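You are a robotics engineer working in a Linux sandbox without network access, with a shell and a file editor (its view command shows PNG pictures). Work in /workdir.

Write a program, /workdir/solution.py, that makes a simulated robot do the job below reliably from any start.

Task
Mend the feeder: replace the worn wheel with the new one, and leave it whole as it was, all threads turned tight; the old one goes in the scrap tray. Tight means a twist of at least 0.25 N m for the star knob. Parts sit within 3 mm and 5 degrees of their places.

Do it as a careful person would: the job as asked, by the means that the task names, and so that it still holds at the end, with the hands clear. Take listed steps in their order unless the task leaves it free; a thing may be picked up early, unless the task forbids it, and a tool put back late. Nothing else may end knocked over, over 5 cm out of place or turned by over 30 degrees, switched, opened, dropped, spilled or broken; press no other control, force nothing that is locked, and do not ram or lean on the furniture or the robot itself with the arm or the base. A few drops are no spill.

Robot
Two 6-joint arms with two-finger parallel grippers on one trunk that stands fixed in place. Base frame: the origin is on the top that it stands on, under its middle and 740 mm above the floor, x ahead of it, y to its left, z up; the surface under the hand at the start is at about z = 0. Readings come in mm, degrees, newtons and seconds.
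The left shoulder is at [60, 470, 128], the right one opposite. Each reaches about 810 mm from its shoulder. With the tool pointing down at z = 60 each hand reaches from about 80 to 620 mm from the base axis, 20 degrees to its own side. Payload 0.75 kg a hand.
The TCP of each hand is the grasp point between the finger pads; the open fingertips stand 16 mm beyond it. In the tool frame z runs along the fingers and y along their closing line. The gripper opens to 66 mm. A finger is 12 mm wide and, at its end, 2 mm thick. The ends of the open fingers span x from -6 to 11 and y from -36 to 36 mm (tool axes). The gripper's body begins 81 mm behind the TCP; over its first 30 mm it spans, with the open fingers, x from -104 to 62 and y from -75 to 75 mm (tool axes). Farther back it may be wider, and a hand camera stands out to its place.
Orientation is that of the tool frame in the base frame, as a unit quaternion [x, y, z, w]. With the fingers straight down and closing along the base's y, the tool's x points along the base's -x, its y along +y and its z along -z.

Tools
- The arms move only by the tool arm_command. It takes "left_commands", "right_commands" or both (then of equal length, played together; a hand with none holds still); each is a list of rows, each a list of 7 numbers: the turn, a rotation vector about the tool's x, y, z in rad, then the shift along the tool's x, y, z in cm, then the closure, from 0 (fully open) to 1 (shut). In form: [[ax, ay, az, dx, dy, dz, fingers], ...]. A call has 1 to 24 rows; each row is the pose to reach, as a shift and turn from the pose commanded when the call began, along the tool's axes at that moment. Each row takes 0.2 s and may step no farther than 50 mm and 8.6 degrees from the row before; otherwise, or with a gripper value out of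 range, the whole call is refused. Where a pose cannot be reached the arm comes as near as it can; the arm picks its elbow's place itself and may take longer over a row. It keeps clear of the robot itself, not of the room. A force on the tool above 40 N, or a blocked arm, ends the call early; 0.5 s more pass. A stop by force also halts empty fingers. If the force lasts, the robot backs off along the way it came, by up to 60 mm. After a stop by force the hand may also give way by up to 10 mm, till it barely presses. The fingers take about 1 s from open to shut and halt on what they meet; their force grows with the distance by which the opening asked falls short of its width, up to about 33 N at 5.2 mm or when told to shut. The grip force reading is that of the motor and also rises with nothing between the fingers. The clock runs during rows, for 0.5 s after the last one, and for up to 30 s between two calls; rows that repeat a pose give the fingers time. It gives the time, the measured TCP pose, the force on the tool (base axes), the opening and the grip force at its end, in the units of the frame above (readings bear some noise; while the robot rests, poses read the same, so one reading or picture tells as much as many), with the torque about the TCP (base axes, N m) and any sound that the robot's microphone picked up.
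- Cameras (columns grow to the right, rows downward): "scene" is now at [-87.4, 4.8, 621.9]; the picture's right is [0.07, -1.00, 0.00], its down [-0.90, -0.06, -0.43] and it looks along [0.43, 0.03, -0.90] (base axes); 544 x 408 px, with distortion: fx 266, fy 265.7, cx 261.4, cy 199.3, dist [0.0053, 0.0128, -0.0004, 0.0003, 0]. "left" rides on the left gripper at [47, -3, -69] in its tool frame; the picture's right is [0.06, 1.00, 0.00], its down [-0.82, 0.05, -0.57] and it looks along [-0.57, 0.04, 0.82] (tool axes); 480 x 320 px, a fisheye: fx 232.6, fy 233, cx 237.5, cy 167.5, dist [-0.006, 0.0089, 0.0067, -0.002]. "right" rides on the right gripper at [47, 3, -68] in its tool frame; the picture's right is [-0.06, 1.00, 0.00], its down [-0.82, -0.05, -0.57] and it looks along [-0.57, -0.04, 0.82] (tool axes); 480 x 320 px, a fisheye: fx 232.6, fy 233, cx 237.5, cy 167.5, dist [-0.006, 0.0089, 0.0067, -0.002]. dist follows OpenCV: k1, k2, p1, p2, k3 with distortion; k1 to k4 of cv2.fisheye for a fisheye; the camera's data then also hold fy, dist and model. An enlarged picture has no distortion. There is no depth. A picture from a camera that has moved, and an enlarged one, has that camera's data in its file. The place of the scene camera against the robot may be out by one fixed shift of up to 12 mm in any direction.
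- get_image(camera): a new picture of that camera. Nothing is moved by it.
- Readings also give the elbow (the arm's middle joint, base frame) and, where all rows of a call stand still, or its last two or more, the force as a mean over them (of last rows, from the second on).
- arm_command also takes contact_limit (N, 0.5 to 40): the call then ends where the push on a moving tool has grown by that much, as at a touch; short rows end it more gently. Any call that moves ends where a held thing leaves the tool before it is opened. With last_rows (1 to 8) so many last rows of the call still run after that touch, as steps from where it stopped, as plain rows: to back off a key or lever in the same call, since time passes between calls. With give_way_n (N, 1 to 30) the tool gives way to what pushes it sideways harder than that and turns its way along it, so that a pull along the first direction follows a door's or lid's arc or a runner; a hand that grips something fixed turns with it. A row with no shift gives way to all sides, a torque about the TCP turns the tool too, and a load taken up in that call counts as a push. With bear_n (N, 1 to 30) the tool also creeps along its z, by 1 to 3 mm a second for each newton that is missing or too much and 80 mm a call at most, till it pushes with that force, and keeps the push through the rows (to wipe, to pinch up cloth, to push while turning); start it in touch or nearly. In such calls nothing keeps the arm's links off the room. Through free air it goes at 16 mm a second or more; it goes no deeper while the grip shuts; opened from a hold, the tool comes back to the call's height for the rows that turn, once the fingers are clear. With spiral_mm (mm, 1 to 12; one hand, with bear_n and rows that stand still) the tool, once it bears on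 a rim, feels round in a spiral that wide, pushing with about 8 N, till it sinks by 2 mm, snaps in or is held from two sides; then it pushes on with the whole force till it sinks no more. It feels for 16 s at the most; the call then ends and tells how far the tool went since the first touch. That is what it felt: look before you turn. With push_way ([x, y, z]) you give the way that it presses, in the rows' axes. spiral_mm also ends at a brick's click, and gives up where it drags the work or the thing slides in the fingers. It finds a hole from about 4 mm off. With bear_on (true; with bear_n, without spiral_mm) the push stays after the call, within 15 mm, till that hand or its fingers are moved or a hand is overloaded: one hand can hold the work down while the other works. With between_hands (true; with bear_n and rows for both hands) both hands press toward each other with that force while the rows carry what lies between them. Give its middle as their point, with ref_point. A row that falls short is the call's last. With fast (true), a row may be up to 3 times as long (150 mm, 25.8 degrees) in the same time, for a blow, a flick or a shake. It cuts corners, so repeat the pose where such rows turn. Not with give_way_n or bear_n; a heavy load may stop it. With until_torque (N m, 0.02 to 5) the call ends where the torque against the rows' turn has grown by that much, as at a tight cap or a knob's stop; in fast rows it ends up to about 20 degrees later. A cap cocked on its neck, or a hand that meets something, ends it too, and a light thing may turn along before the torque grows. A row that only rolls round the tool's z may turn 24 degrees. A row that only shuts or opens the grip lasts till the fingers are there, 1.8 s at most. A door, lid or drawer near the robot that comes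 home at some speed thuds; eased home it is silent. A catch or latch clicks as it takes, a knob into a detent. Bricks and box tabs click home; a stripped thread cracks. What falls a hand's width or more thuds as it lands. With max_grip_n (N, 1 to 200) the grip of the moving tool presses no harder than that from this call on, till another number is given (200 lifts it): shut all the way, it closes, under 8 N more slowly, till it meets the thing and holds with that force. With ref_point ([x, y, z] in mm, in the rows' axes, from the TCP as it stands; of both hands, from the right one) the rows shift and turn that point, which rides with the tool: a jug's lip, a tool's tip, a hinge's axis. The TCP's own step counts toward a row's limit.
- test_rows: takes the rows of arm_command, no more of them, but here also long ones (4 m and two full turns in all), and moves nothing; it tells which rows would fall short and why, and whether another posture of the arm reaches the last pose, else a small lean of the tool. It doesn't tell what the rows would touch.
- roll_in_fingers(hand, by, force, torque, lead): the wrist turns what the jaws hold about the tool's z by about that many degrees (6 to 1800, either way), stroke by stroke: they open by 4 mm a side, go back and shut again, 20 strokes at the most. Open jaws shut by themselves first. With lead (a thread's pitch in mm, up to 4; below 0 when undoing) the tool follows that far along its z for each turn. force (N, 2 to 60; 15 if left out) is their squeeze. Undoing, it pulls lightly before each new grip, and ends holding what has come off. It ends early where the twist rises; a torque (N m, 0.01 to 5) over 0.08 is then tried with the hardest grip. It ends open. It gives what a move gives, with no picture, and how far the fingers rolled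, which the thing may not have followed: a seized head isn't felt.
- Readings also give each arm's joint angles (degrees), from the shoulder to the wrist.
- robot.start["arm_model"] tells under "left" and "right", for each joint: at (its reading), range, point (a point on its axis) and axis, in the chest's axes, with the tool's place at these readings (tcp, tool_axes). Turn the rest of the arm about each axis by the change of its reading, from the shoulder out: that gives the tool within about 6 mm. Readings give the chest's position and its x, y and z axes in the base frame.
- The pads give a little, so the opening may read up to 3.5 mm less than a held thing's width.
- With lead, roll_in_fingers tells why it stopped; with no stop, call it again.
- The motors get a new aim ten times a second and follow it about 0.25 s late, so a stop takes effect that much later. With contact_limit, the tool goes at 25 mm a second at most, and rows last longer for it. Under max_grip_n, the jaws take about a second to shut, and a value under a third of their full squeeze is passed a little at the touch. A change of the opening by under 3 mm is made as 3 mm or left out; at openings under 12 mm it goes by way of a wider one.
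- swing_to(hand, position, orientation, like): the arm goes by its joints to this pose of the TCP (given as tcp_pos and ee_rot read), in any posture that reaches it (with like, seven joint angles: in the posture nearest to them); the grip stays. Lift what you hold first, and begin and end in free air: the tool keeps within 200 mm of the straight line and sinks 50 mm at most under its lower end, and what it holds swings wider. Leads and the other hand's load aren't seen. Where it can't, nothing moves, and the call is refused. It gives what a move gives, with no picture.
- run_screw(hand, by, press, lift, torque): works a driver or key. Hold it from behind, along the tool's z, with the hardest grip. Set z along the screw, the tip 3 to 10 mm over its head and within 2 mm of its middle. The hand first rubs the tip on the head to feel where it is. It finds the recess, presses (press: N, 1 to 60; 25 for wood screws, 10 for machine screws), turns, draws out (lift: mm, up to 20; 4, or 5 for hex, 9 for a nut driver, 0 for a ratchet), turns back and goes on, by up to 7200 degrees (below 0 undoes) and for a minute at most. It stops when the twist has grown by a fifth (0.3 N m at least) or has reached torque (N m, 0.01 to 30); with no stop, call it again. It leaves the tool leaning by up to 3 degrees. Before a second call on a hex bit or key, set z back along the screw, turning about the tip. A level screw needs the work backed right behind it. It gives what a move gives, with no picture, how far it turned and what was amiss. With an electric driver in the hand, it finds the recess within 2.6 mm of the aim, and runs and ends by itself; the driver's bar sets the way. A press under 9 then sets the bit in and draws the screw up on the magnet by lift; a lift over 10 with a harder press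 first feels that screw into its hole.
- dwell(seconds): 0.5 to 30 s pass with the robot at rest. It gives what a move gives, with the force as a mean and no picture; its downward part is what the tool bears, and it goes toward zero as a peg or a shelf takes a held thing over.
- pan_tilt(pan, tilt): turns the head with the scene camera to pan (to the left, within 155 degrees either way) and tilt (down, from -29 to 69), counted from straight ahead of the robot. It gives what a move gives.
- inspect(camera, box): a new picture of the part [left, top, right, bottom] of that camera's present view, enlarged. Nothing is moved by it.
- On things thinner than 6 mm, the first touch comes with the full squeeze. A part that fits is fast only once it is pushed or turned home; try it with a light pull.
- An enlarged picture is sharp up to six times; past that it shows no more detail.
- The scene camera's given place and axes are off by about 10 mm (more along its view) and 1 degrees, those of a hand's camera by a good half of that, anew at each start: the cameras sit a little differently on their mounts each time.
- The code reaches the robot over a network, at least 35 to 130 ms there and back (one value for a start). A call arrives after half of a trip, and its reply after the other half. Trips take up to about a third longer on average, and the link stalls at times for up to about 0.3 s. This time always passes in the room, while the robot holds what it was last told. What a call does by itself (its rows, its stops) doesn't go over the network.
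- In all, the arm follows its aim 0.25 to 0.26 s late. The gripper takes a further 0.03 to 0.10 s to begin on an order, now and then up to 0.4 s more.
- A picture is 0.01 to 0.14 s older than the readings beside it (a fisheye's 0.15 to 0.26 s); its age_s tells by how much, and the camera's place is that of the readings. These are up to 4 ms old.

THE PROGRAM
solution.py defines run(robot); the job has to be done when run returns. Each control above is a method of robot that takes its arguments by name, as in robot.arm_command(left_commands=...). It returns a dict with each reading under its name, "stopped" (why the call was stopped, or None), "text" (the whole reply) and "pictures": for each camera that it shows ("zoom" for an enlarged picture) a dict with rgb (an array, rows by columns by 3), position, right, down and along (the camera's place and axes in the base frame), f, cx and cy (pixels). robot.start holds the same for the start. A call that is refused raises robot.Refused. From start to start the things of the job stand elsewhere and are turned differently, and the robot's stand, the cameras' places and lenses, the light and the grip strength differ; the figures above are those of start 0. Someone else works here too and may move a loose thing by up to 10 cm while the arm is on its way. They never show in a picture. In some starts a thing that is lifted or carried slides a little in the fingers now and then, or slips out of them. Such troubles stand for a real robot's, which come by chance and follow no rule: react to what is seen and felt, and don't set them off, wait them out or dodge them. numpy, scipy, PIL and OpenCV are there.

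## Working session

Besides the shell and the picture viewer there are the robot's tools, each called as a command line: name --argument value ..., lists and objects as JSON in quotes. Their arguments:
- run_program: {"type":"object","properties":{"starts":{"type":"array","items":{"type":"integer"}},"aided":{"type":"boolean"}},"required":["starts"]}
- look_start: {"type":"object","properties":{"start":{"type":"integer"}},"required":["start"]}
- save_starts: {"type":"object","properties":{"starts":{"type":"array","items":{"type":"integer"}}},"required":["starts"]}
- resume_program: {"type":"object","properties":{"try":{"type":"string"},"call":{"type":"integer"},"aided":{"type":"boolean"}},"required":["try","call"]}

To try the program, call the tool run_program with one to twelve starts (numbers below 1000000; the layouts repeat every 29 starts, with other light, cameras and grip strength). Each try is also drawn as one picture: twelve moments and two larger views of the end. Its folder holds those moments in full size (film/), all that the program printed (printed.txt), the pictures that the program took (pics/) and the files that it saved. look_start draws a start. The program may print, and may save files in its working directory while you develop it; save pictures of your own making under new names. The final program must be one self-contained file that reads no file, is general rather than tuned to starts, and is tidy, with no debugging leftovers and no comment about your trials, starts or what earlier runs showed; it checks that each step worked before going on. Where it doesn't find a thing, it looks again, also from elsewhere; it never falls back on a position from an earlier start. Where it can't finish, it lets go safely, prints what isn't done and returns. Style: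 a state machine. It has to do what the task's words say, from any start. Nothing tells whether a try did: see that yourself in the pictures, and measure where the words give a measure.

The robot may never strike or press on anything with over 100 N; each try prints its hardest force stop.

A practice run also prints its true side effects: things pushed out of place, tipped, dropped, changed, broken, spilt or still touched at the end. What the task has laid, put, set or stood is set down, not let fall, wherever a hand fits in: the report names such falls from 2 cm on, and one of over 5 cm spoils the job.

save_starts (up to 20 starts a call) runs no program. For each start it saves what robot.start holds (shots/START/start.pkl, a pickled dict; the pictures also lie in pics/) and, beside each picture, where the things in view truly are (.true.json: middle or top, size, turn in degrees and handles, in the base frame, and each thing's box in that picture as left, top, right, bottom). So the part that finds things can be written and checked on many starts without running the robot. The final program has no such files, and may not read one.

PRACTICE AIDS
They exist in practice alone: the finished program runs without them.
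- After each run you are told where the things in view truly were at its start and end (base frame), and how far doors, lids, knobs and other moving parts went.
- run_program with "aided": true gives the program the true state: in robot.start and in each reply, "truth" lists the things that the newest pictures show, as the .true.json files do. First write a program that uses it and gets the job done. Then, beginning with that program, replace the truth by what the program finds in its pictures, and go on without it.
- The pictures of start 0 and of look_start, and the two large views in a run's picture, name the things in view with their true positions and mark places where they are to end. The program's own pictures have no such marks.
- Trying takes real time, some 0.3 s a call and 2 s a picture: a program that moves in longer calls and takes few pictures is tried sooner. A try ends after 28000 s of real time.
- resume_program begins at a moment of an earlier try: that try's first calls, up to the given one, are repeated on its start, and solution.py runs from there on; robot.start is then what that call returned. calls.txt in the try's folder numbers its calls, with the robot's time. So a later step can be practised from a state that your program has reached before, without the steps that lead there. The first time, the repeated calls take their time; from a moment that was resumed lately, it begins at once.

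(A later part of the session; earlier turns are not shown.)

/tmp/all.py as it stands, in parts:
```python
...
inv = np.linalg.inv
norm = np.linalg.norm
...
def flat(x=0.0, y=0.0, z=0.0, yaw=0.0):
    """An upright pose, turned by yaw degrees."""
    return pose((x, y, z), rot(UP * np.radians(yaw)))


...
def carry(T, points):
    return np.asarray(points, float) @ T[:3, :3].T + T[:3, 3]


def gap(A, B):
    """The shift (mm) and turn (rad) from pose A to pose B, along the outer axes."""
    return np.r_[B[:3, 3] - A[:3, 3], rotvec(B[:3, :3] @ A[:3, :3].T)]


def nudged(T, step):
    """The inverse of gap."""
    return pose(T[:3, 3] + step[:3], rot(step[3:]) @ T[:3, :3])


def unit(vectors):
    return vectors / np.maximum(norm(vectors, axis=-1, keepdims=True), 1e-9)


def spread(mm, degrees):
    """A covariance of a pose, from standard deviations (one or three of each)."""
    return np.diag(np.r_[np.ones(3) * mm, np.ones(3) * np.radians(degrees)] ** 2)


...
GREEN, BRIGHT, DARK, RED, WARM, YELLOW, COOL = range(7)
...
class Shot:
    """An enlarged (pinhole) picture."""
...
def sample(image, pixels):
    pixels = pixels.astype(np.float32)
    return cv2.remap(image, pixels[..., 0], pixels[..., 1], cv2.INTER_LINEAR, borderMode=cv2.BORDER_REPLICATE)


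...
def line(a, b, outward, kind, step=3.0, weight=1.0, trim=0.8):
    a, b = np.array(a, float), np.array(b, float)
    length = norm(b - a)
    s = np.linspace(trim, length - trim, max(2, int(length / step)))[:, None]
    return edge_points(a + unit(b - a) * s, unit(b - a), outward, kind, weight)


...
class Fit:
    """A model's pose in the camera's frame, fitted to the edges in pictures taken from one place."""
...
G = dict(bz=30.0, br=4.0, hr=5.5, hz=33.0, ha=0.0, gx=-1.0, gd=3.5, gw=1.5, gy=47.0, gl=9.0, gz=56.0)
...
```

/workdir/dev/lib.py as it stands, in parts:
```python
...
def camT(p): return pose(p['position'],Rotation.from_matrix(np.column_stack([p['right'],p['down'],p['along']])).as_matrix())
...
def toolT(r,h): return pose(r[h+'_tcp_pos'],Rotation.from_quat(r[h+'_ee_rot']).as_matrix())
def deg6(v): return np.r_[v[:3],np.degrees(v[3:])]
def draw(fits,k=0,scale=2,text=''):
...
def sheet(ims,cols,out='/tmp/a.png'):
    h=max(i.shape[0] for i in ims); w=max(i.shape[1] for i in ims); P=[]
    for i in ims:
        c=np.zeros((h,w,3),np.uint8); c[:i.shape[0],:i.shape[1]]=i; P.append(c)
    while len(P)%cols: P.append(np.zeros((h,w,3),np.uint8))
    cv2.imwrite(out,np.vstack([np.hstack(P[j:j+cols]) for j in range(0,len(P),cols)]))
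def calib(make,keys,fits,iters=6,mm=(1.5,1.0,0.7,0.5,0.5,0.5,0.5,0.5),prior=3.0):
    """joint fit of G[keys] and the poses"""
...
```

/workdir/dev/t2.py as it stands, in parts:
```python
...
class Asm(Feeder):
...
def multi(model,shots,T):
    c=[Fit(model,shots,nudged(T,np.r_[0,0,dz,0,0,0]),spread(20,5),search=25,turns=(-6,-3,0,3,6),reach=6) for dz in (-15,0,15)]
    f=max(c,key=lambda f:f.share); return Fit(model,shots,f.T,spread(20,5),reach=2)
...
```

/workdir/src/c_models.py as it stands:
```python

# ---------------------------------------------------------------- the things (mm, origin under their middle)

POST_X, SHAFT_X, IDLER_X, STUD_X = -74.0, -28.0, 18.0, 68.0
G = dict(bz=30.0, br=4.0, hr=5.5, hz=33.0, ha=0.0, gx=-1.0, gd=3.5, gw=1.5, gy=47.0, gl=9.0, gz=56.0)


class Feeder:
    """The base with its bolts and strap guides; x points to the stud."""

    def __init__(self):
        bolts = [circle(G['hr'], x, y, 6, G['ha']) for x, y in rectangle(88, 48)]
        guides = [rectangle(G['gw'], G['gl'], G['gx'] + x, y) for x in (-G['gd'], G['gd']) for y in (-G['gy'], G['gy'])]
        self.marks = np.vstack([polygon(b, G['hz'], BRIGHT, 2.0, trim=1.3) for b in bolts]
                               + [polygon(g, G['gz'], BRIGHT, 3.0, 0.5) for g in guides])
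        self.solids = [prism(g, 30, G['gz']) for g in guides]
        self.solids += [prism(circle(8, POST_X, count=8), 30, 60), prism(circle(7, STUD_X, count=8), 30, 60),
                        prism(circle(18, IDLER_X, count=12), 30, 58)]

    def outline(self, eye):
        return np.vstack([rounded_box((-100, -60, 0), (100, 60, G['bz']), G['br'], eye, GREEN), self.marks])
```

View /tmp/a.png

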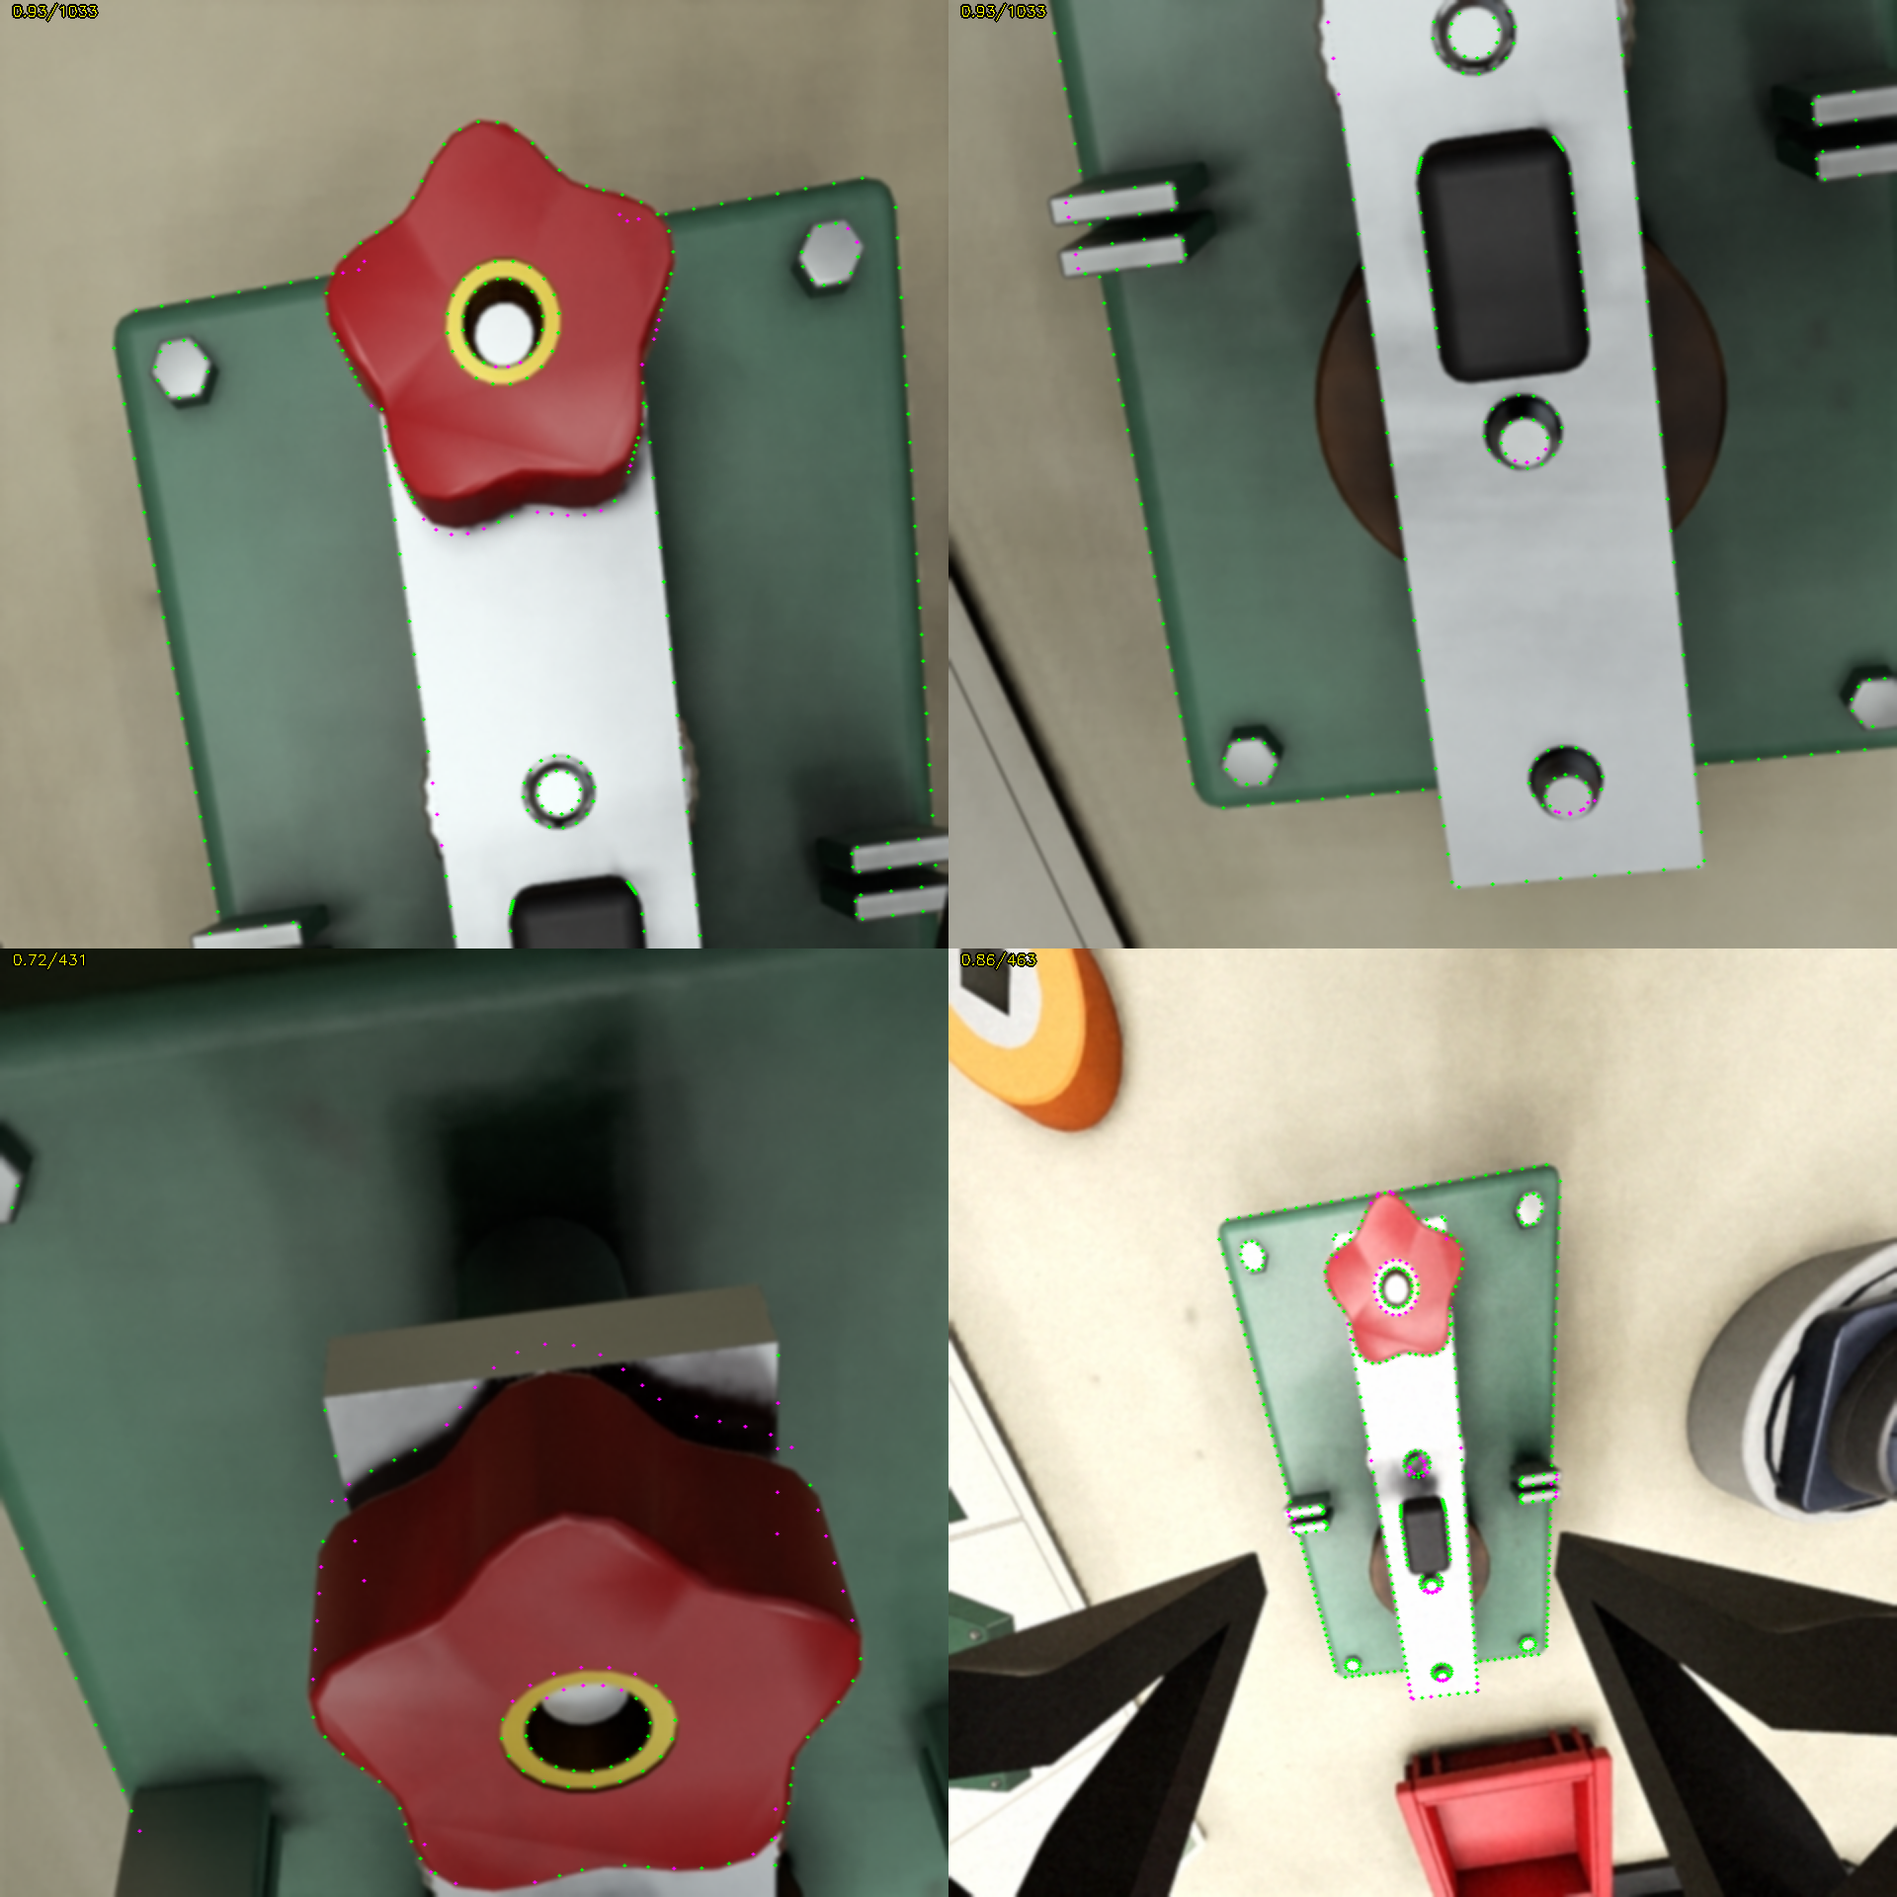

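```bash
cd /workdir; cat > dev/t3.py <<'EOF'
exec(open('dev/t2.py').read().split("if __name__")[0])
G.update(bz=28.4,br=3.9,hr=4.5,hz=32.3,gx=0,gd=3.45,gw=1.7,gy=48,gl=7.9,gz=50.5,bx=88.1,by=48.1,tz=67,ph=4.62,px=-74.1,sx=-28.1,ix=19,kr=16.88,ka=1.96,ka2=0.03,kz=86.2,kb=5.88,kh=4.22,kbz=86.4,ux=-4.5,ul=12.36,uw=7.9,uz=84.9,ur=3.1,pz=70.2,pr=2.73,pw=16.05)
out={}; allf=[]
for s in (0,5,21,24):
    d=pickle.load(open(f'runs/006_start{s}/log.pkl','rb'))
    t=[t for t in d['start']['truth'] if t['name']=='strap feeder'][0]; F=flat(*t['centre'][:2],0,t['yaw'])
    out[s]=[]
    for e in d['log'][5:]:
        f=multi(Asm(),[Shot(e['pic'])],inv(camT(e['pic']))@F); allf.append((s,e,F,f))
good=[x[3] for x in allf if x[3].share>0.75][::3]
calib(Asm,'bz br hr hz gd gw gy gl gz bx by ph px sx ix kr ka kz kb kh kbz ux ul uw uz ur pz pr pw'.split(),good,4,mm=(.5,)*4)
for s,e,F,f in allf:
    f=Fit(Asm(),f.shots,f.T,spread(20,5),reach=1)
    out[s].append(dict(tag=e['tag'],cmd=e['cmd'],r=e['r'],cam=F@inv(f.T),camread=camT(e['pic']),share=f.share,cov=f.cov))
pickle.dump(out,open('/tmp/t3.pkl','wb'))
EOF
time python3 dev/t3.py
cat > dev/t4.py <<'EOF'
exec(open('dev/lib.py').read())
out=pickle.load(open('/tmp/t3.pkl','rb'))
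for s,L in out.items():
    print('start',s)
    L0=[e for e in L if e['tag']=='roll']
    X0=inv(toolT(L0[0]['r'],'right'))@L0[0]['camread']
    def res(x):
        X=nudged(np.eye(4),np.r_[x[0],x[1],0,x[2]/100,x[3]/100,0])@X0
        return np.concatenate([gap(nudged(toolT(e['r'],'right'),np.r_[x[4:7],x[7:10]/100])@X,e['cam'])*[1,1,1,100,100,100] for e in L0])
    r=least_squares(res,np.zeros(10)); x=r.x
    X=nudged(np.eye(4),np.r_[x[0],x[1],0,x[2]/100,x[3]/100,0])@X0
    print(' mount',X0[:3,3],'->',X[:3,3],np.degrees(x[2:4]/100),'rms',r.fun.reshape(-1,6).std(0))
    pickle.dump(X,open(f'/tmp/X{s}.pkl','wb'))
    if s in (0,21):
      for e in L:
        T=toolT(e['r'],'right')
        print('  ',e['tag'],'%.2f'%e['share'],'true-read',deg6(gap(T,e['cam']@inv(X))),'read-cmd',deg6(gap(e['cmd'],T)),np.array(e['r']['right_joint angles'])[[0,1,3,4,5,6]])
EOF
python3 dev/t4.py
```

```text
0 share 0.903 bz=29.25 br=5.01 hr=4.49 hz=32.41 gd=3.44 gw=1.76 gy=48.38 gl=8.05 gz=50.73 bx=88.09 by=48.08 ph=4.62 px=-74.20 sx=-28.15 ix=18.96 kr=16.86 ka=1.95 kz=86.24 kb=5.94 kh=4.25 kbz=86.28 ux=-4.50 ul=12.33 uw=7.82 uz=84.90 ur=2.97 pz=70.18 pr=2.73 pw=16.10
1 share 0.907 bz=29.28 br=5.03 hr=4.49 hz=32.41 gd=3.43 gw=1.76 gy=48.41 gl=8.06 gz=50.75 bx=88.09 by=48.08 ph=4.62 px=-74.20 sx=-28.15 ix=18.96 kr=16.85 ka=1.95 kz=86.23 kb=5.94 kh=4.25 kbz=86.27 ux=-4.51 ul=12.33 uw=7.82 uz=84.93 ur=2.97 pz=70.18 pr=2.73 pw=16.09
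2 share 0.906 bz=29.27 br=5.02 hr=4.49 hz=32.41 gd=3.43 gw=1.76 gy=48.42 gl=8.06 gz=50.75 bx=88.09 by=48.08 ph=4.62 px=-74.20 sx=-28.16 ix=18.96 kr=16.85 ka=1.95 kz=86.23 kb=5.94 kh=4.25 kbz=86.26 ux=-4.51 ul=12.33 uw=7.82 uz=84.93 ur=2.97 pz=70.18 pr=2.73 pw=16.09
3 share 0.906 bz=29.29 br=5.04 hr=4.49 hz=32.41 gd=3.43 gw=1.76 gy=48.42 gl=8.06 gz=50.75 bx=88.09 by=48.08 ph=4.62 px=-74.20 sx=-28.16 ix=18.96 kr=16.85 ka=1.95 kz=86.24 kb=5.94 kh=4.25 kbz=86.26 ux=-4.51 ul=12.33 uw=7.82 uz=84.93 ur=2.97 pz=70.18 pr=2.73 pw=16.09
sd [0.35 0.46 0.02 0.13 0.03 0.03 0.07 0.06 0.12 0.05 0.04 0.02 0.08 0.07 0.04 0.02 0.01 0.13 0.02 0.02 0.13 0.07 0.08 0.03 0.23 0.24 0.11 0.03 0.02]
start 0
 mount [ 48.49   3.08 -69.02] -> [ 47.98   3.43 -69.08] [-0.28  0.06] rms [0.15 0.13 0.1  0.08 0.11 0.07]
   roll 0.87 true-read [ 3.21 -6.88  7.76 -1.52  1.28 -4.03] read-cmd [ 1.3  -3.4  -8.9  -1.05  0.15  0.11] [75.3 24.9 67.8 -0.2 88.4 -7.9]
   roll 0.89 true-read [ 3.28 -6.76  7.47 -1.56  1.25 -4.  ] read-cmd [ 1.3  -1.1  -8.4  -1.23  0.35 -0.72] [ 75.3  25.6  66.6   0.   89.1 -52. ]
   roll 0.82 true-read [ 3.24 -6.88  7.59 -1.51  1.22 -4.1 ] read-cmd [ 1.5  -1.2  -9.9  -1.37  0.2  -0.8 ] [ 75.4  25.6  66.8  -0.2  88.9 -96.8]
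   roll 0.91 true-read [ 3.33 -6.7   7.81 -1.57  1.26 -4.07] read-cmd [  1.3   -0.9  -10.    -1.27   0.17  -0.55] [  75.4   25.6   66.9   -0.2   88.8 -142.1]
   roll 0.82 true-read [ 3.1  -6.77  7.51 -1.45  1.22 -4.  ] read-cmd [  1.    -1.9  -10.9   -1.59   0.33   0.46] [ 75.4  25.6  67.1  -0.2  88.9 -98.2]
   roll 0.90 true-read [ 3.5  -6.99  7.59 -1.52  1.39 -4.11] read-cmd [  0.8   -1.1  -10.9   -1.29   0.08   0.51] [75.4 25.6 67.1 -0.2 88.7 -8.1]
   roll 0.87 true-read [ 3.28 -6.69  7.65 -1.55  1.18 -4.08] read-cmd [  0.2   -2.2  -10.6   -1.6    0.42   0.28] [75.4 25.6 67.   0.  89.1 37.1]
   roll 0.89 true-read [ 3.32 -6.73  7.58 -1.61  1.26 -4.01] read-cmd [  0.    -0.7  -11.2   -1.13   0.3    0.35] [75.4 25.6 67.2  0.1 88.5 82. ]
   roll 0.90 true-read [ 3.28 -6.78  7.79 -1.5   1.34 -4.02] read-cmd [ -0.1   -1.   -10.    -1.27   0.4   -0.22] [75.4 25.6 66.9  0.1 88.9 -7.4]
   shift 0.88 true-read [ 2.43 -6.65  7.64 -1.51  1.34 -4.28] read-cmd [-3.15 -0.8  -9.7  -1.75  0.59  0.11] [74.3 10.6 93.3  0.1 78.  -8.8]
   shift 0.87 true-read [ 3.33 -6.76  7.82 -1.48  1.29 -4.09] read-cmd [ 1.6  -5.2  -9.3  -1.35  0.49  0.11] [75.1 25.2 71.2  0.1 85.  -8.1]
   shift 0.95 true-read [ 4.03 -7.12  7.78 -1.58  1.3  -3.94] read-cmd [ 0.79 -5.25 -8.8  -1.35  0.49  0.11] [76.1 40.3 45.3  0.1 95.8 -7. ]
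   shift 0.69 true-read [ 2.79 -6.67  7.94 -1.32  1.38 -4.01] read-cmd [ -0.88  -1.27 -13.5   -1.97   1.01  -0.22] [ 67.4  29.7  64.7   0.1  87.8 -15.5]
   shift 0.70 true-read [ 4.12 -6.73  7.5  -1.83  1.02 -4.1 ] read-cmd [ -0.32  -1.43 -15.5   -1.92   0.44   0.27] [83.9 25.6 71.8  0.2 84.6  0.5]
   shift 0.88 true-read [ 3.22 -6.42  7.39 -1.57  1.18 -3.68] read-cmd [-3.2  -0.5  -6.4  -1.19  0.48 -0.13] [ 75.8  27.8  47.2   0.2 106.3  -7.1]
   shift 0.89 true-read [ 3.49 -6.98  7.66 -1.51  1.29 -4.04] read-cmd [ -1.8    1.   -12.8   -1.75   0.59  -0.06] [75.7 26.7 69.6  0.2 85.6 -7.4]
   step 0.87 true-read [ 3.88 -6.94  7.68 -1.67  1.16 -4.15] read-cmd [ 1.7  -2.7  -7.63 -1.35  0.15  0.23] [76.8 27.1 68.8  1.3 87.  -6.4]
   step 0.87 true-read [ 3.84 -6.88  7.67 -1.62  1.23 -4.15] read-cmd [-1.52 -1.3  -8.56 -1.51  0.42  0.21] [76.8 27.1 68.8  1.3 86.9 -6.4]
   step 0.87 true-read [ 3.55 -6.53  7.72 -1.67  1.23 -4.1 ] read-cmd [-2.33 -0.16 -9.69 -1.44  0.27  0.19] [76.7 27.1 68.8  0.8 86.5 -6.5]
   step 0.89 true-read [ 3.32 -6.71  8.4  -1.56  1.35 -4.14] read-cmd [ -1.33  -0.   -12.42  -1.78   0.22   0.16] [76.3 27.1 69.2  0.4 86.1 -6.8]
   step 0.91 true-read [ 3.51 -6.78  7.87 -1.53  1.17 -4.18] read-cmd [ -1.32  -0.41 -16.06  -2.07   0.67   0.14] [75.9 27.  69.8  0.4 85.7 -7.2]
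   step 0.91 true-read [ 3.36 -6.96  7.67 -1.54  1.32 -4.17] read-cmd [ -3.9   -0.1  -16.3   -2.24   0.62   0.11] [75.9 26.8 70.1  0.1 85.5 -7.2]
   step 0.89 true-read [ 3.36 -7.01  7.56 -1.49  1.31 -4.14] read-cmd [ -3.67  -0.16 -15.35  -1.98   0.64  -0.  ] [75.6 26.3 70.6 -0.1 85.  -7.5]
   step 0.90 true-read [ 3.34 -6.72  7.64 -1.48  1.25 -4.07] read-cmd [ -4.63   0.11 -16.2   -2.2    0.84  -0.12] [75.3 26.2 70.6 -0.4 85.  -7.7]
   step 0.90 true-read [ 3.23 -7.01  7.56 -1.35  1.31 -4.19] read-cmd [ -3.     1.21 -17.39  -2.02   0.69  -0.09] [74.7 25.8 71.1 -0.9 84.1 -8.2]
   step 0.89 true-read [ 2.96 -7.    7.66 -1.44  1.25 -4.19] read-cmd [ -3.04   1.09 -16.89  -2.14   0.74  -0.16] [74.3 25.5 71.3 -1.6 84.  -8.6]
   step 0.89 true-read [ 2.92 -7.06  7.67 -1.4   1.3  -4.2 ] read-cmd [  1.19  -0.48 -15.51  -1.88   0.24  -0.11] [74.3 25.4 71.3 -1.5 84.  -8.6]
   step 0.91 true-read [ 2.97 -6.91  7.51 -1.48  1.23 -4.16] read-cmd [  2.74  -2.9  -12.53  -1.9    0.25  -0.06] [74.4 25.4 71.  -1.1 84.7 -8.5]
   step 0.91 true-read [ 2.95 -7.18  7.54 -1.41  1.25 -4.15] read-cmd [ 2.21 -2.67 -9.36 -1.68  0.17 -0.01] [74.9 25.5 70.6 -0.7 85.2 -8.1]
   step 0.89 true-read [ 3.18 -7.05  7.58 -1.44  1.29 -4.11] read-cmd [ 3.1  -3.   -8.   -1.22 -0.01  0.03] [75.2 25.5 70.6 -0.3 85.1 -7.9]
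   step 0.88 true-read [ 3.47 -6.81  7.66 -1.54  1.24 -4.16] read-cmd [ 3.01 -3.68 -8.05 -1.2   0.34  0.14] [75.4 25.8 70.3  0.4 85.6 -7.7]
   step 0.88 true-read [ 3.46 -6.86  7.57 -1.58  1.22 -4.08] read-cmd [ 2.97 -3.06 -8.79 -1.29  0.09  0.02] [76.1 26.5 69.7  0.7 86.1 -7. ]
start 5
 mount [ 48.51   3.04 -68.73] -> [ 54.57   0.01 -68.85] [-0.6   0.11] rms [0.09 0.09 0.08 0.08 0.1  0.1 ]
start 21
 mount [ 48.66   2.4  -68.89] -> [ 53.12  -0.18 -69.18] [0.38 0.37] rms [0.1  0.11 0.06 0.08 0.07 0.06]
   roll 0.93 true-read [-0.06  2.13 -1.38 -0.2  -1.18  0.57] read-cmd [ 0.9  -4.   -8.9  -1.25  0.47 -0.24] [ 64.4  23.1  70.7  -0.1  87.6 -12.4]
   roll 0.92 true-read [ 0.24  2.41 -1.38 -0.22 -1.28  0.53] read-cmd [ 0.2  -3.1  -8.5  -1.31  0.47 -0.57] [ 64.6  23.2  70.4  -0.2  87.8 -56.9]
   roll 0.89 true-read [-0.11  2.2  -1.39 -0.23 -1.21  0.49] read-cmd [ 0.9  -2.3  -8.6  -1.13  0.24 -0.67] [  64.6   23.2   70.4   -0.3   87.6 -101.7]
   roll 0.90 true-read [-0.14  2.35 -1.39 -0.15 -1.24  0.6 ] read-cmd [ 0.8  -1.6  -8.6  -1.04  0.3  -0.53] [  64.6   23.3   70.4   -0.2   87.4 -147. ]
   roll 0.90 true-read [-0.1   2.19 -1.57 -0.2  -1.28  0.57] read-cmd [ 0.4  -1.5  -8.6  -0.99  0.46  0.14] [  64.6   23.3   70.4   -0.1   87.5 -102.6]
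   roll 0.94 true-read [-0.03  2.29 -1.35 -0.16 -1.22  0.6 ] read-cmd [ 0.1  -1.8  -8.3  -1.25  0.47  0.09] [ 64.6  23.4  70.1  -0.1  87.9 -12.6]
   roll 0.93 true-read [-0.03  2.32 -1.43 -0.31 -1.32  0.56] read-cmd [-0.2  -1.7  -8.4  -1.13  0.63  0.05] [64.6 23.4 70.1  0.  87.9 32.5]
   roll 0.90 true-read [-0.01  2.39 -1.46 -0.16 -1.28  0.51] read-cmd [-0.3  -1.9  -8.6  -1.43  0.62  0.26] [64.6 23.5 70.   0.  88.  77.4]
   roll 0.93 true-read [-0.14  2.32 -1.36 -0.23 -1.22  0.59] read-cmd [ 0.5  -1.5  -9.3  -1.18  0.38 -0.4 ] [ 64.6  23.5  70.2  -0.2  87.7 -12. ]
   shift 0.90 true-read [-0.16  1.89 -1.13 -0.19 -1.2   0.74] read-cmd [ -3.1    1.25 -10.9   -1.72   0.68   0.09] [ 62.8   9.4  95.2  -0.2  77.3 -14.4]
   shift 0.93 true-read [ 0.19  1.9  -1.36 -0.21 -1.19  0.6 ] read-cmd [ 1.4  -4.3  -9.7  -1.34  0.4  -0.07] [ 64.4  23.5  74.   -0.2  84.  -12.6]
   shift 0.96 true-read [ 0.42  2.24 -1.75 -0.25 -1.22  0.47] read-cmd [ 2.   -3.96 -9.8  -1.34  0.4  -0.07] [ 65.8  37.9  49.9  -0.2  93.7 -11.2]
   shift 0.68 true-read [ 0.35  1.5  -0.81 -0.27 -1.3   0.54] read-cmd [  0.59  -0.75 -18.5   -1.91   1.11  -0.07] [ 56.6  29.3  66.4  -0.2  86.5 -20.3]
   shift 0.71 true-read [-0.07  2.66 -1.92 -0.07 -1.24  0.75] read-cmd [  1.01  -0.15 -15.6   -1.98   0.47  -0.07] [73.2 22.8 76.2 -0.1 83.  -3.9]
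   shift 0.92 true-read [-0.61  3.19 -1.6  -0.2  -1.33  0.27] read-cmd [ -2.7   -1.4  -10.    -1.25   0.47  -0.07] [ 65.   24.7  53.   -0.1 103.7 -12. ]
   shift 0.92 true-read [ 0.19  2.   -1.4  -0.21 -1.19  0.57] read-cmd [ -2.9   -0.2  -13.6   -1.64   0.6    0.09] [ 65.   24.3  73.5  -0.1  84.  -12. ]
   step 0.91 true-read [ 0.04  2.06 -1.72 -0.11 -1.11  0.66] read-cmd [ 0.72 -5.15 -8.75 -1.24  0.38  0.08] [ 65.9  24.7  72.9   1.4  85.3 -11.3]
   step 0.91 true-read [ 0.01  2.07 -1.4  -0.11 -1.2   0.54] read-cmd [-1.2  -3.21 -9.83 -1.35  0.52  0.22] [ 65.9  24.7  72.8   1.1  85.1 -11.3]
   step 0.91 true-read [ 0.04  2.13 -1.41 -0.08 -1.23  0.6 ] read-cmd [ -4.19  -1.54 -10.62  -1.51   0.91   0.19] [ 65.9  24.7  72.8   1.1  85.1 -11.4]
   step 0.91 true-read [ 0.05  1.95 -1.57 -0.15 -1.21  0.53] read-cmd [ -3.88  -0.45 -11.31  -1.54   0.97   0.32] [ 65.6  24.7  72.8   0.8  85.  -11.7]
   step 0.94 true-read [ 0.22  2.05 -1.34 -0.14 -1.25  0.59] read-cmd [ -3.15   0.16 -12.8   -1.66   0.95   0.28] [ 65.3  24.7  72.8   0.4  84.6 -12.1]
   step 0.94 true-read [ 0.3   2.02 -1.29 -0.17 -1.14  0.55] read-cmd [ -3.     0.4  -16.3   -1.66   1.17   0.41] [ 64.8  24.7  73.4   0.4  84.  -12.6]
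   step 0.92 true-read [ 0.01  1.96 -1.45 -0.13 -1.23  0.66] read-cmd [ -3.64   0.56 -15.5   -1.7    1.06   0.21] [ 64.7  24.3  73.8  -0.1  83.6 -12.6]
   step 0.91 true-read [-0.15  2.   -1.41 -0.18 -1.26  0.61] read-cmd [ -3.06   0.05 -15.61  -1.66   0.87   0.42] [ 64.4  23.8  74.3  -0.6  83.1 -13. ]
   step 0.91 true-read [-0.02  1.69 -1.31 -0.26 -1.24  0.66] read-cmd [ -2.66   0.37 -15.83  -1.7    0.95  -0.06] [ 63.8  23.5  74.6  -1.   82.8 -13.2]
   step 0.90 true-read [-0.16  1.87 -1.19 -0.18 -1.31  0.7 ] read-cmd [ -2.01   0.16 -16.16  -1.87   1.21  -0.13] [ 63.2  23.2  74.9  -1.4  82.5 -13.8]
   step 0.91 true-read [ 0.07  2.13 -1.09 -0.27 -1.23  0.68] read-cmd [  0.65  -4.12 -15.03  -2.01   0.87  -0.08] [ 63.2  23.1  75.   -1.3  83.  -13.8]
   step 0.91 true-read [ 0.28  1.89 -1.37 -0.21 -1.26  0.55] read-cmd [  2.23  -5.05 -13.31  -1.73   0.57  -0.02] [ 63.4  23.1  75.   -1.1  83.  -13.5]
   step 0.92 true-read [ 0.04  2.   -1.44 -0.13 -1.28  0.62] read-cmd [ 2.25 -5.35 -9.8  -1.49  0.52 -0.12] [ 63.8  23.1  74.5  -0.6  83.5 -13.1]
   step 0.91 true-read [ 0.09  2.13 -1.47 -0.26 -1.18  0.64] read-cmd [ 1.4  -5.2  -9.2  -1.43  0.33 -0.24] [ 64.4  23.5  74.   -0.3  84.1 -12.4]
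   step 0.93 true-read [ 0.34  2.13 -1.47 -0.13 -1.2   0.6 ] read-cmd [ 1.47 -4.91 -8.5  -1.18  0.28 -0.28] [ 64.7  23.7  73.8   0.2  84.1 -12. ]
   step 0.92 true-read [ 0.16  2.13 -1.49 -0.18 -1.22  0.58] read-cmd [ 1.81 -4.84 -8.92 -1.3   0.64 -0.3 ] [ 65.1  24.4  73.    0.9  85.  -11.6]
start 24
 mount [ 47.45   4.45 -68.88] -> [ 41.27   4.87 -69.34] [0.31 0.59] rms [0.14 0.07 0.1  0.06 0.06 0.11]
real	1m5.605s
user	1m3.763s
sys	0m5.151s
```

```bash
cd /workdir; cat > dev/t5.py <<'EOF'
exec(open('dev/lib.py').read())
# corner points and edge lines of the fingers, from the dark mask
def features(pic):
    g=cv2.GaussianBlur(pic['rgb'].astype(np.float32).mean(2),(0,0),0.7)
    m=(g<62).astype(np.uint8); m=cv2.morphologyEx(m,cv2.MORPH_OPEN,np.ones((3,3)))
    n,lab=cv2.connectedComponents(m); out={}
    for sg,col in ((-1,2),(1,477)):
        ys=np.flatnonzero(m[:,col]); k=np.bincount(lab[ys,col]).argmax(); mk=(lab==k).astype(np.uint8)
        c=max(cv2.findContours(mk,cv2.RETR_EXTERNAL,cv2.CHAIN_APPROX_NONE)[0],key=len)[:,0].astype(float)
        c=c[(c[:,0]-240)*sg>-25]
        a=c[np.argmin(c[:,1]+0.1*sg*c[:,0])]; near=c[norm(c-a,axis=1)<60]; b=near[np.argmin(sg*near[:,0]-0.06*near[:,1])]
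        d=norm(c-a,axis=1)
        l1=c[(d>6)&(d<75)&((c[:,0]-a[0])*sg>4)&(c[:,1]-a[1]<0.8*abs(c[:,0]-a[0]))]
        l2=c[(norm(c-(a+b)/2,axis=1)<norm(a-b)/2-3)]
        l3=c[(norm(c-b,axis=1)>6)&(norm(c-b,axis=1)<150)&(c[:,1]>b[1])&(abs(c[:,0]-b[0])<0.7*(c[:,1]-b[1]))]
        L=[]
        for l in (l1,l2,l3):
            u,s,vt=np.linalg.svd(l-l.mean(0)); nn=vt[1]; l=l[np.argsort((l-l.mean(0))@vt[0])]
            st=np.arange(-3,3.01,.25); pr=sample(g,l[:,None]+st[None,:,None]*nn); gr=np.abs(np.diff(pr,axis=1))**3
            l=l+nn*((gr*(st[1:]-.125)).sum(1)/gr.sum(1))[:,None]
            L.append((l[np.linspace(0,len(l)-1,10).astype(int)]-[pic['cx'],pic['cy']])/pic['f'])
        out[sg]=L
    return out
data=[]
for s in (0,21,24,5):
    d=pickle.load(open(f'runs/006_start{s}/log.pkl','rb')); X=pickle.load(open(f'/tmp/X{s}.pkl','rb'))
    for e in d['log'][:3]:
        f=features(e['pic'])
        if s==5: f.pop(-1)
        data.append((s,X,e['r']['right_finger_gap'],f)); print(s,e['r']['right_finger_gap'])
S=[0,21,24,5]
def res(x):
    r=[]
    xa,ya,xb,yb,zb,d1x,d1y,d3x,d3y=x[:9]
    for s,X,gp,f in data:
        i=S.index(s); v=x[9+6*i:15+6*i]; Xs=nudged(np.eye(4),np.r_[v[:3],v[3:]/100])@X
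        for sg,L in f.items():
            A=np.array([xa,sg*(gp/2+ya),16]); B=np.array([xb,sg*(gp/2+yb),zb])
            for (p,q),l in zip(((A,A+10*np.array([d1x,sg*d1y,-1])),(A,B),(B,B+10*np.array([d3x,sg*d3y,-1]))),L):
                P=carry(inv(Xs),[p,q]); n=np.cross(P[0],P[1]); n/=norm(n[:2]); r.append((l@n[:2]+n[2])*330)
    for i in range(4):
        v=x[9+6*i:15+6*i]; r.append(v*[5,5,0.1,5,5,0.3])
    return np.concatenate(r)
x0=np.r_[6,0,-6,0,16,0.2,0.5,-0.2,0,np.zeros(24)]
r=least_squares(res,x0,loss='soft_l1',f_scale=0.3)
print(r.x[:9]); print(r.x[9:].reshape(4,6)); print(np.median(abs(r.fun)),r.fun.std()); print(np.sqrt(np.diag(np.linalg.pinv(r.jac.T@r.jac)))[:9]*0.3)
EOF
python3 dev/t5.py
```

```text
0 65.9
0 35.9/workdir/dev/t5.py:18: RuntimeWarning: Mean of empty slice.
  u,s,vt=np.linalg.svd(l-l.mean(0)); nn=vt[1]; l=l[np.argsort((l-l.mean(0))@vt[0])]
numpy/_core/_methods.py:136: RuntimeWarning: invalid value encountered in divide
  ret = um.true_divide(
Traceback (most recent call last):
  File "/workdir/dev/t5.py", line 28, in <module>
    f=features(e['pic'])
  File "/workdir/dev/t5.py", line 19, in features
    st=np.arange(-3,3.01,.25); pr=sample(g,l[:,None]+st[None,:,None]*nn); gr=np.abs(np.diff(pr,axis=1))**3
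                                  ~~~~~~^^^^^^^^^^^^^^^^^^^^^^^^^^^^^^^^
  File "/tmp/all.py", line 101, in sample
    return cv2.remap(image, pixels[..., 0], pixels[..., 1], cv2.INTER_LINEAR, borderMode=cv2.BORDER_REPLICATE)
           ~~~~~~~~~^^^^^^^^^^^^^^^^^^^^^^^^^^^^^^^^^^^^^^^^^^^^^^^^^^^^^^^^^^^^^^^^^^^^^^^^^^^^^^^^^^^^^^^^^^
cv2.error: OpenCV(4.12.0) /io/opencv/modules/imgproc/src/imgwarp.cpp:1703: error: (-215:Assertion failed) !_map1.empty() in function 'remap'
```

```bash
cd /workdir; python3 - <<'EOF'
s=open('dev/t5.py').read()
s=s.replace("near=c[norm(c-a,axis=1)<60]; b=near[np.argmin(sg*near[:,0]-0.06*near[:,1])]",
"ring=c[(abs(norm(c-a,axis=1)-90)<2)&(c[:,1]>a[1]+60)]; far=ring[np.argmin(sg*ring[:,0])]; near=c[norm(c-a,axis=1)<50]; nn=unit(far-a)[::-1]*[1,-1]; nn*=np.sign(nn[0])*-sg; b=near[np.argmax((near-a)@nn)]")
s=s.replace("c=c[(c[:,0]-240)*sg>-25]","c=c[(c[:,0]-240)*sg>-25]; c=c[(c[:,1]>100)]")
s=s.replace("        L=[]\n","        L=[]; print(sg,a,b,len(l1),len(l2),len(l3))\n        if min(len(l1),len(l2),len(l3))<5 or norm(a-b)<18 or norm(a-b)>38: continue\n")
s=s.replace("f.pop(-1)","f.pop(-1,0)")
open('dev/t5.py','w').write(s)
EOF
python3 dev/t5.py
```

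```text
-1 [128. 187.] [135. 209.] 66 17 202
1 [335. 173.] [331. 201.] 68 22 133
0 65.9
-1 [174. 184.] [179. 211.] 64 21 141
1 [288. 176.] [287. 206.] 67 23 138
0 35.9
-1 [260. 178.] [264. 220.] 58 44 150
1 [257. 178.] [262. 216.] 65 39 264
0 16.0
-1 [141. 210.] [148. 236.] 64 21 288
1 [353. 199.] [348. 226.] 66 22 198
21 66.0
-1 [188. 208.] [192. 236.] 62 22 220
1 [305. 201.] [304. 202.] 65 0 228
21 36.0
-1 [219. 206.] [222. 233.] 59 22 146
1 [273. 203.] [272. 204.] 63 0 164
21 15.9
-1 [107. 186.] [117. 217.] 66 25 171
1 [348. 171.] [343. 204.] 67 27 177
24 66.0
-1 [160. 183.] [166. 216.] 66 27 139
1 [294. 174.] [291. 207.] 67 27 138
24 36.0
-1 [195. 181.] [199. 217.] 64 30 287
1 [257. 177.] [257. 208.] 66 24 141
24 16.0Traceback (most recent call last):
  File "/workdir/dev/t5.py", line 29, in <module>
    f=features(e['pic'])
  File "/workdir/dev/t5.py", line 11, in features
    a=c[np.argmin(c[:,1]+0.1*sg*c[:,0])]; ring=c[(abs(norm(c-a,axis=1)-90)<2)&(c[:,1]>a[1]+60)]; far=ring[np.argmin(sg*ring[:,0])]; near=c[norm(c-a,axis=1)<50]; nn=unit(far-a)[::-1]*[1,-1]; nn*=np.sign(nn[0])*-sg; b=near[np.argmax((near-a)@nn)]
                                                                                                          ~~~~~~~~~^^^^^^^^^^^^^^
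    return _wrapfunc(a, 'argmin', axis=axis, out=out, **kwds)
    return bound(*args, **kwds)
ValueError: attempt to get argmin of an empty sequence
```

```bash
cd /workdir; sed -i "s/for s in (0,21,24,5):/for s in (0,21,24):/; s/S=\[0,21,24,5\]/S=[0,21,24,5]/; s/for e in d\['log'\]\[:3\]/for e in d['log'][:2]/" dev/t5.py; python3 dev/t5.py | tail -8
```

```text
24 36.0
[ 8.63  0.14 -1.48 -0.06 15.49  0.17  0.52 -0.38  0.11]
[[-0.   -0.1  -8.69  0.19  0.    0.77]
 [ 0.07 -0.14 -2.16  0.02 -0.15  0.24]
 [-0.06 -0.11  4.68  0.27  0.12  0.95]
 [ 0.    0.    0.    0.    0.    0.  ]]
0.0978295149896019 9.88968247659354
[0.1  0.06 0.11 0.05 0.29 0.01 0.02 0.01 0.  ]
```

```bash
cd /workdir; cat >> src/c_models.py <<'EOF'

G.update(xa=8.6, ya=0.1, xb=-1.5, yb=0.0, zb=15.6, d1x=0.17, d1y=0.52, d3x=-0.38, d3y=0.11)


class Fingers:
    """The two fingers at a given opening, in the tool's frame."""

    solids = []

    def __init__(self, opening):
        self.opening = opening

    def outline(self, eye):
        rows = []
        for side in (1, -1):
            near = np.array([G['xa'], side * (self.opening / 2 + G['ya']), 16.0])
            far = np.array([G['xb'], side * (self.opening / 2 + G['yb']), G['zb']])
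            rows += [line(near, near + 31 * np.array([G['d1x'], side * G['d1y'], -1]), (1, 0, 0), DARK, 1.5),
                     line(near, far, (0, -side, 0), DARK, 0.7),
                     line(far, far + 41 * np.array([G['d3x'], side * G['d3y'], -1]), (0, -side, 0), DARK, 1.5)]
        return np.vstack(rows)
EOF
cat > dev/t6.py <<'EOF'
exec(open('dev/lib.py').read())
def rectify(p,f=260,n=400):
    K=np.array([[p['f'],0,p['cx']],[0,p['fy'],p['cy']],[0,0,1.]]); P=np.array([[f,0,n/2],[0,f,n/2-40],[0,0,1.]])
    return dict(rgb=cv2.fisheye.undistortImage(p['rgb'],K,np.array(p['dist']),Knew=P,new_size=(n,n-80)),f=f,cx=n/2,cy=n/2-40)
def fing(pic,T,gp):
    c=[Fit(Fingers(gp),[Shot(pic)],nudged(T,np.r_[0,0,dz,0,0,0]),spread(6,0.6),search=14,reach=4) for dz in (-8,0,8)]
    f=max(c,key=lambda f:f.share); return Fit(f.model,f.shots,nudged(T,np.r_[gap(T,f.T)[:3],0,0,0]),spread(6,0.6),reach=1.5)
ims=[];A=[]
for s in (0,21,24,5):
    d=pickle.load(open(f'runs/006_start{s}/log.pkl','rb')); X=pickle.load(open(f'/tmp/X{s}.pkl','rb'))
    for e in d['log'][:3]+d['log'][5:6]:
        T=inv(camT(e['pic']))@toolT(e['r'],'right'); f=fing(e['pic'],T,e['r']['right_finger_gap'])
        print(s,e['r']['right_finger_gap'],'%.2f'%f.share,deg6(gap(X,inv(f.T))),deg6(np.sqrt(np.diag(f.cov))))
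        if s in (0,5): ims.append(draw([f],scale=1))
sheet(ims,4)
for h in ('left','right'):
  A=[]
  for s in range(29):
    d=pickle.load(open(f'shots/{s}/start.pkl','rb')); p=d['pictures'][h]
    T=inv(camT(p))@toolT(d,h); f=fing(rectify(p),T,66); A.append(np.r_[f.share,inv(f.T)[:3,3],deg6(gap(inv(T),inv(f.T)))])
  A=np.array(A); print(h,A.mean(0),A.std(0),A.min(0),A.max(0),sep='\n')
EOF
python3 dev/t6.py
```

```text
0 65.9 1.00 [-0.17  0.57 -9.07  0.18  0.11  0.47] [0.1  0.1  0.21 0.28 0.31 0.09]
0 35.9 1.00 [ 0.13  0.46 -9.41  0.11 -0.01  0.48] [0.08 0.13 0.37 0.31 0.36 0.13]
0 16.0 0.99 [  0.73   0.06 -10.56  -0.07  -0.06   0.34] [0.09 0.25 0.93 0.34 0.48 0.22]
0 65.5 1.00 [-0.16  0.56 -8.92  0.16  0.07  0.47] [0.12 0.12 0.25 0.34 0.36 0.11]
21 66.0 0.99 [ 0.25  0.07 -2.35 -0.02 -0.15  0.17] [0.11 0.09 0.2  0.28 0.33 0.09]
21 36.0 0.96 [ 0.81  0.09 -2.71 -0.03 -0.39  0.22] [0.1  0.12 0.39 0.32 0.41 0.16]
21 15.9 0.95 [ 0.97 -0.5  -2.56 -0.21 -0.52 -0.05] [0.08 0.18 0.85 0.35 0.5  0.27]
21 65.6 0.95 [ 0.13 -0.16 -2.06 -0.09 -0.13  0.08] [0.15 0.11 0.25 0.35 0.42 0.11]
24 66.0 0.99 [ 0.07  0.5   4.71  0.18 -0.17  0.51] [0.1  0.09 0.14 0.28 0.28 0.08]
24 36.0 0.99 [-0.02  0.2   4.32 -0.01 -0.06  0.46] [0.08 0.1  0.27 0.3  0.33 0.11]
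24 16.0 0.94 [ 0.25 -0.29  4.07 -0.25 -0.19  0.23] [0.08 0.19 0.66 0.31 0.44 0.18]
24 66.0 1.00 [-0.09  0.21  4.82  0.04 -0.11  0.4 ] [0.12 0.1  0.18 0.32 0.32 0.09]
5 66.0 0.95 [ 0.22  0.47 -4.08  0.36 -0.12  0.01] [0.12 0.1  0.22 0.3  0.35 0.1 ]
5 36.0 0.83 [ 0.81  0.6  -4.85  0.44 -0.28  0.12] [0.11 0.15 0.49 0.35 0.44 0.19]
5 15.9 0.86 [ 1.29  0.45 -6.01  0.46 -0.22 -0.04] [0.11 0.24 1.13 0.42 0.52 0.33]
5 65.6 0.98 [ 0.11  0.59 -3.84  0.36 -0.1   0.06] [0.14 0.11 0.25 0.34 0.41 0.11]
left
[  0.98  48.05  -3.81 -71.22   0.92  -1.1   -2.52  -0.24   0.05  -0.22]
[0.03 4.67 2.72 5.39 4.92 2.65 5.44 0.28 0.19 0.3 ]
[  0.87  37.16  -9.85 -81.76 -10.69  -6.38 -13.07  -0.86  -0.3   -0.88]
[  1.    56.07   2.26 -56.31   9.59   5.04  12.49   0.19   0.38   0.34]
right
[  0.96  47.07   2.05 -68.39  -0.24  -0.86   0.45   0.02   0.06   0.01]
[0.1  5.06 2.92 5.69 5.46 2.96 5.7  0.21 0.21 0.28]
[  0.46  34.9   -2.14 -78.52 -13.74  -5.94  -9.67  -0.56  -0.36  -0.67]
[  1.    56.95   9.99 -56.02  10.27   6.39  12.55   0.42   0.67   0.51]
```

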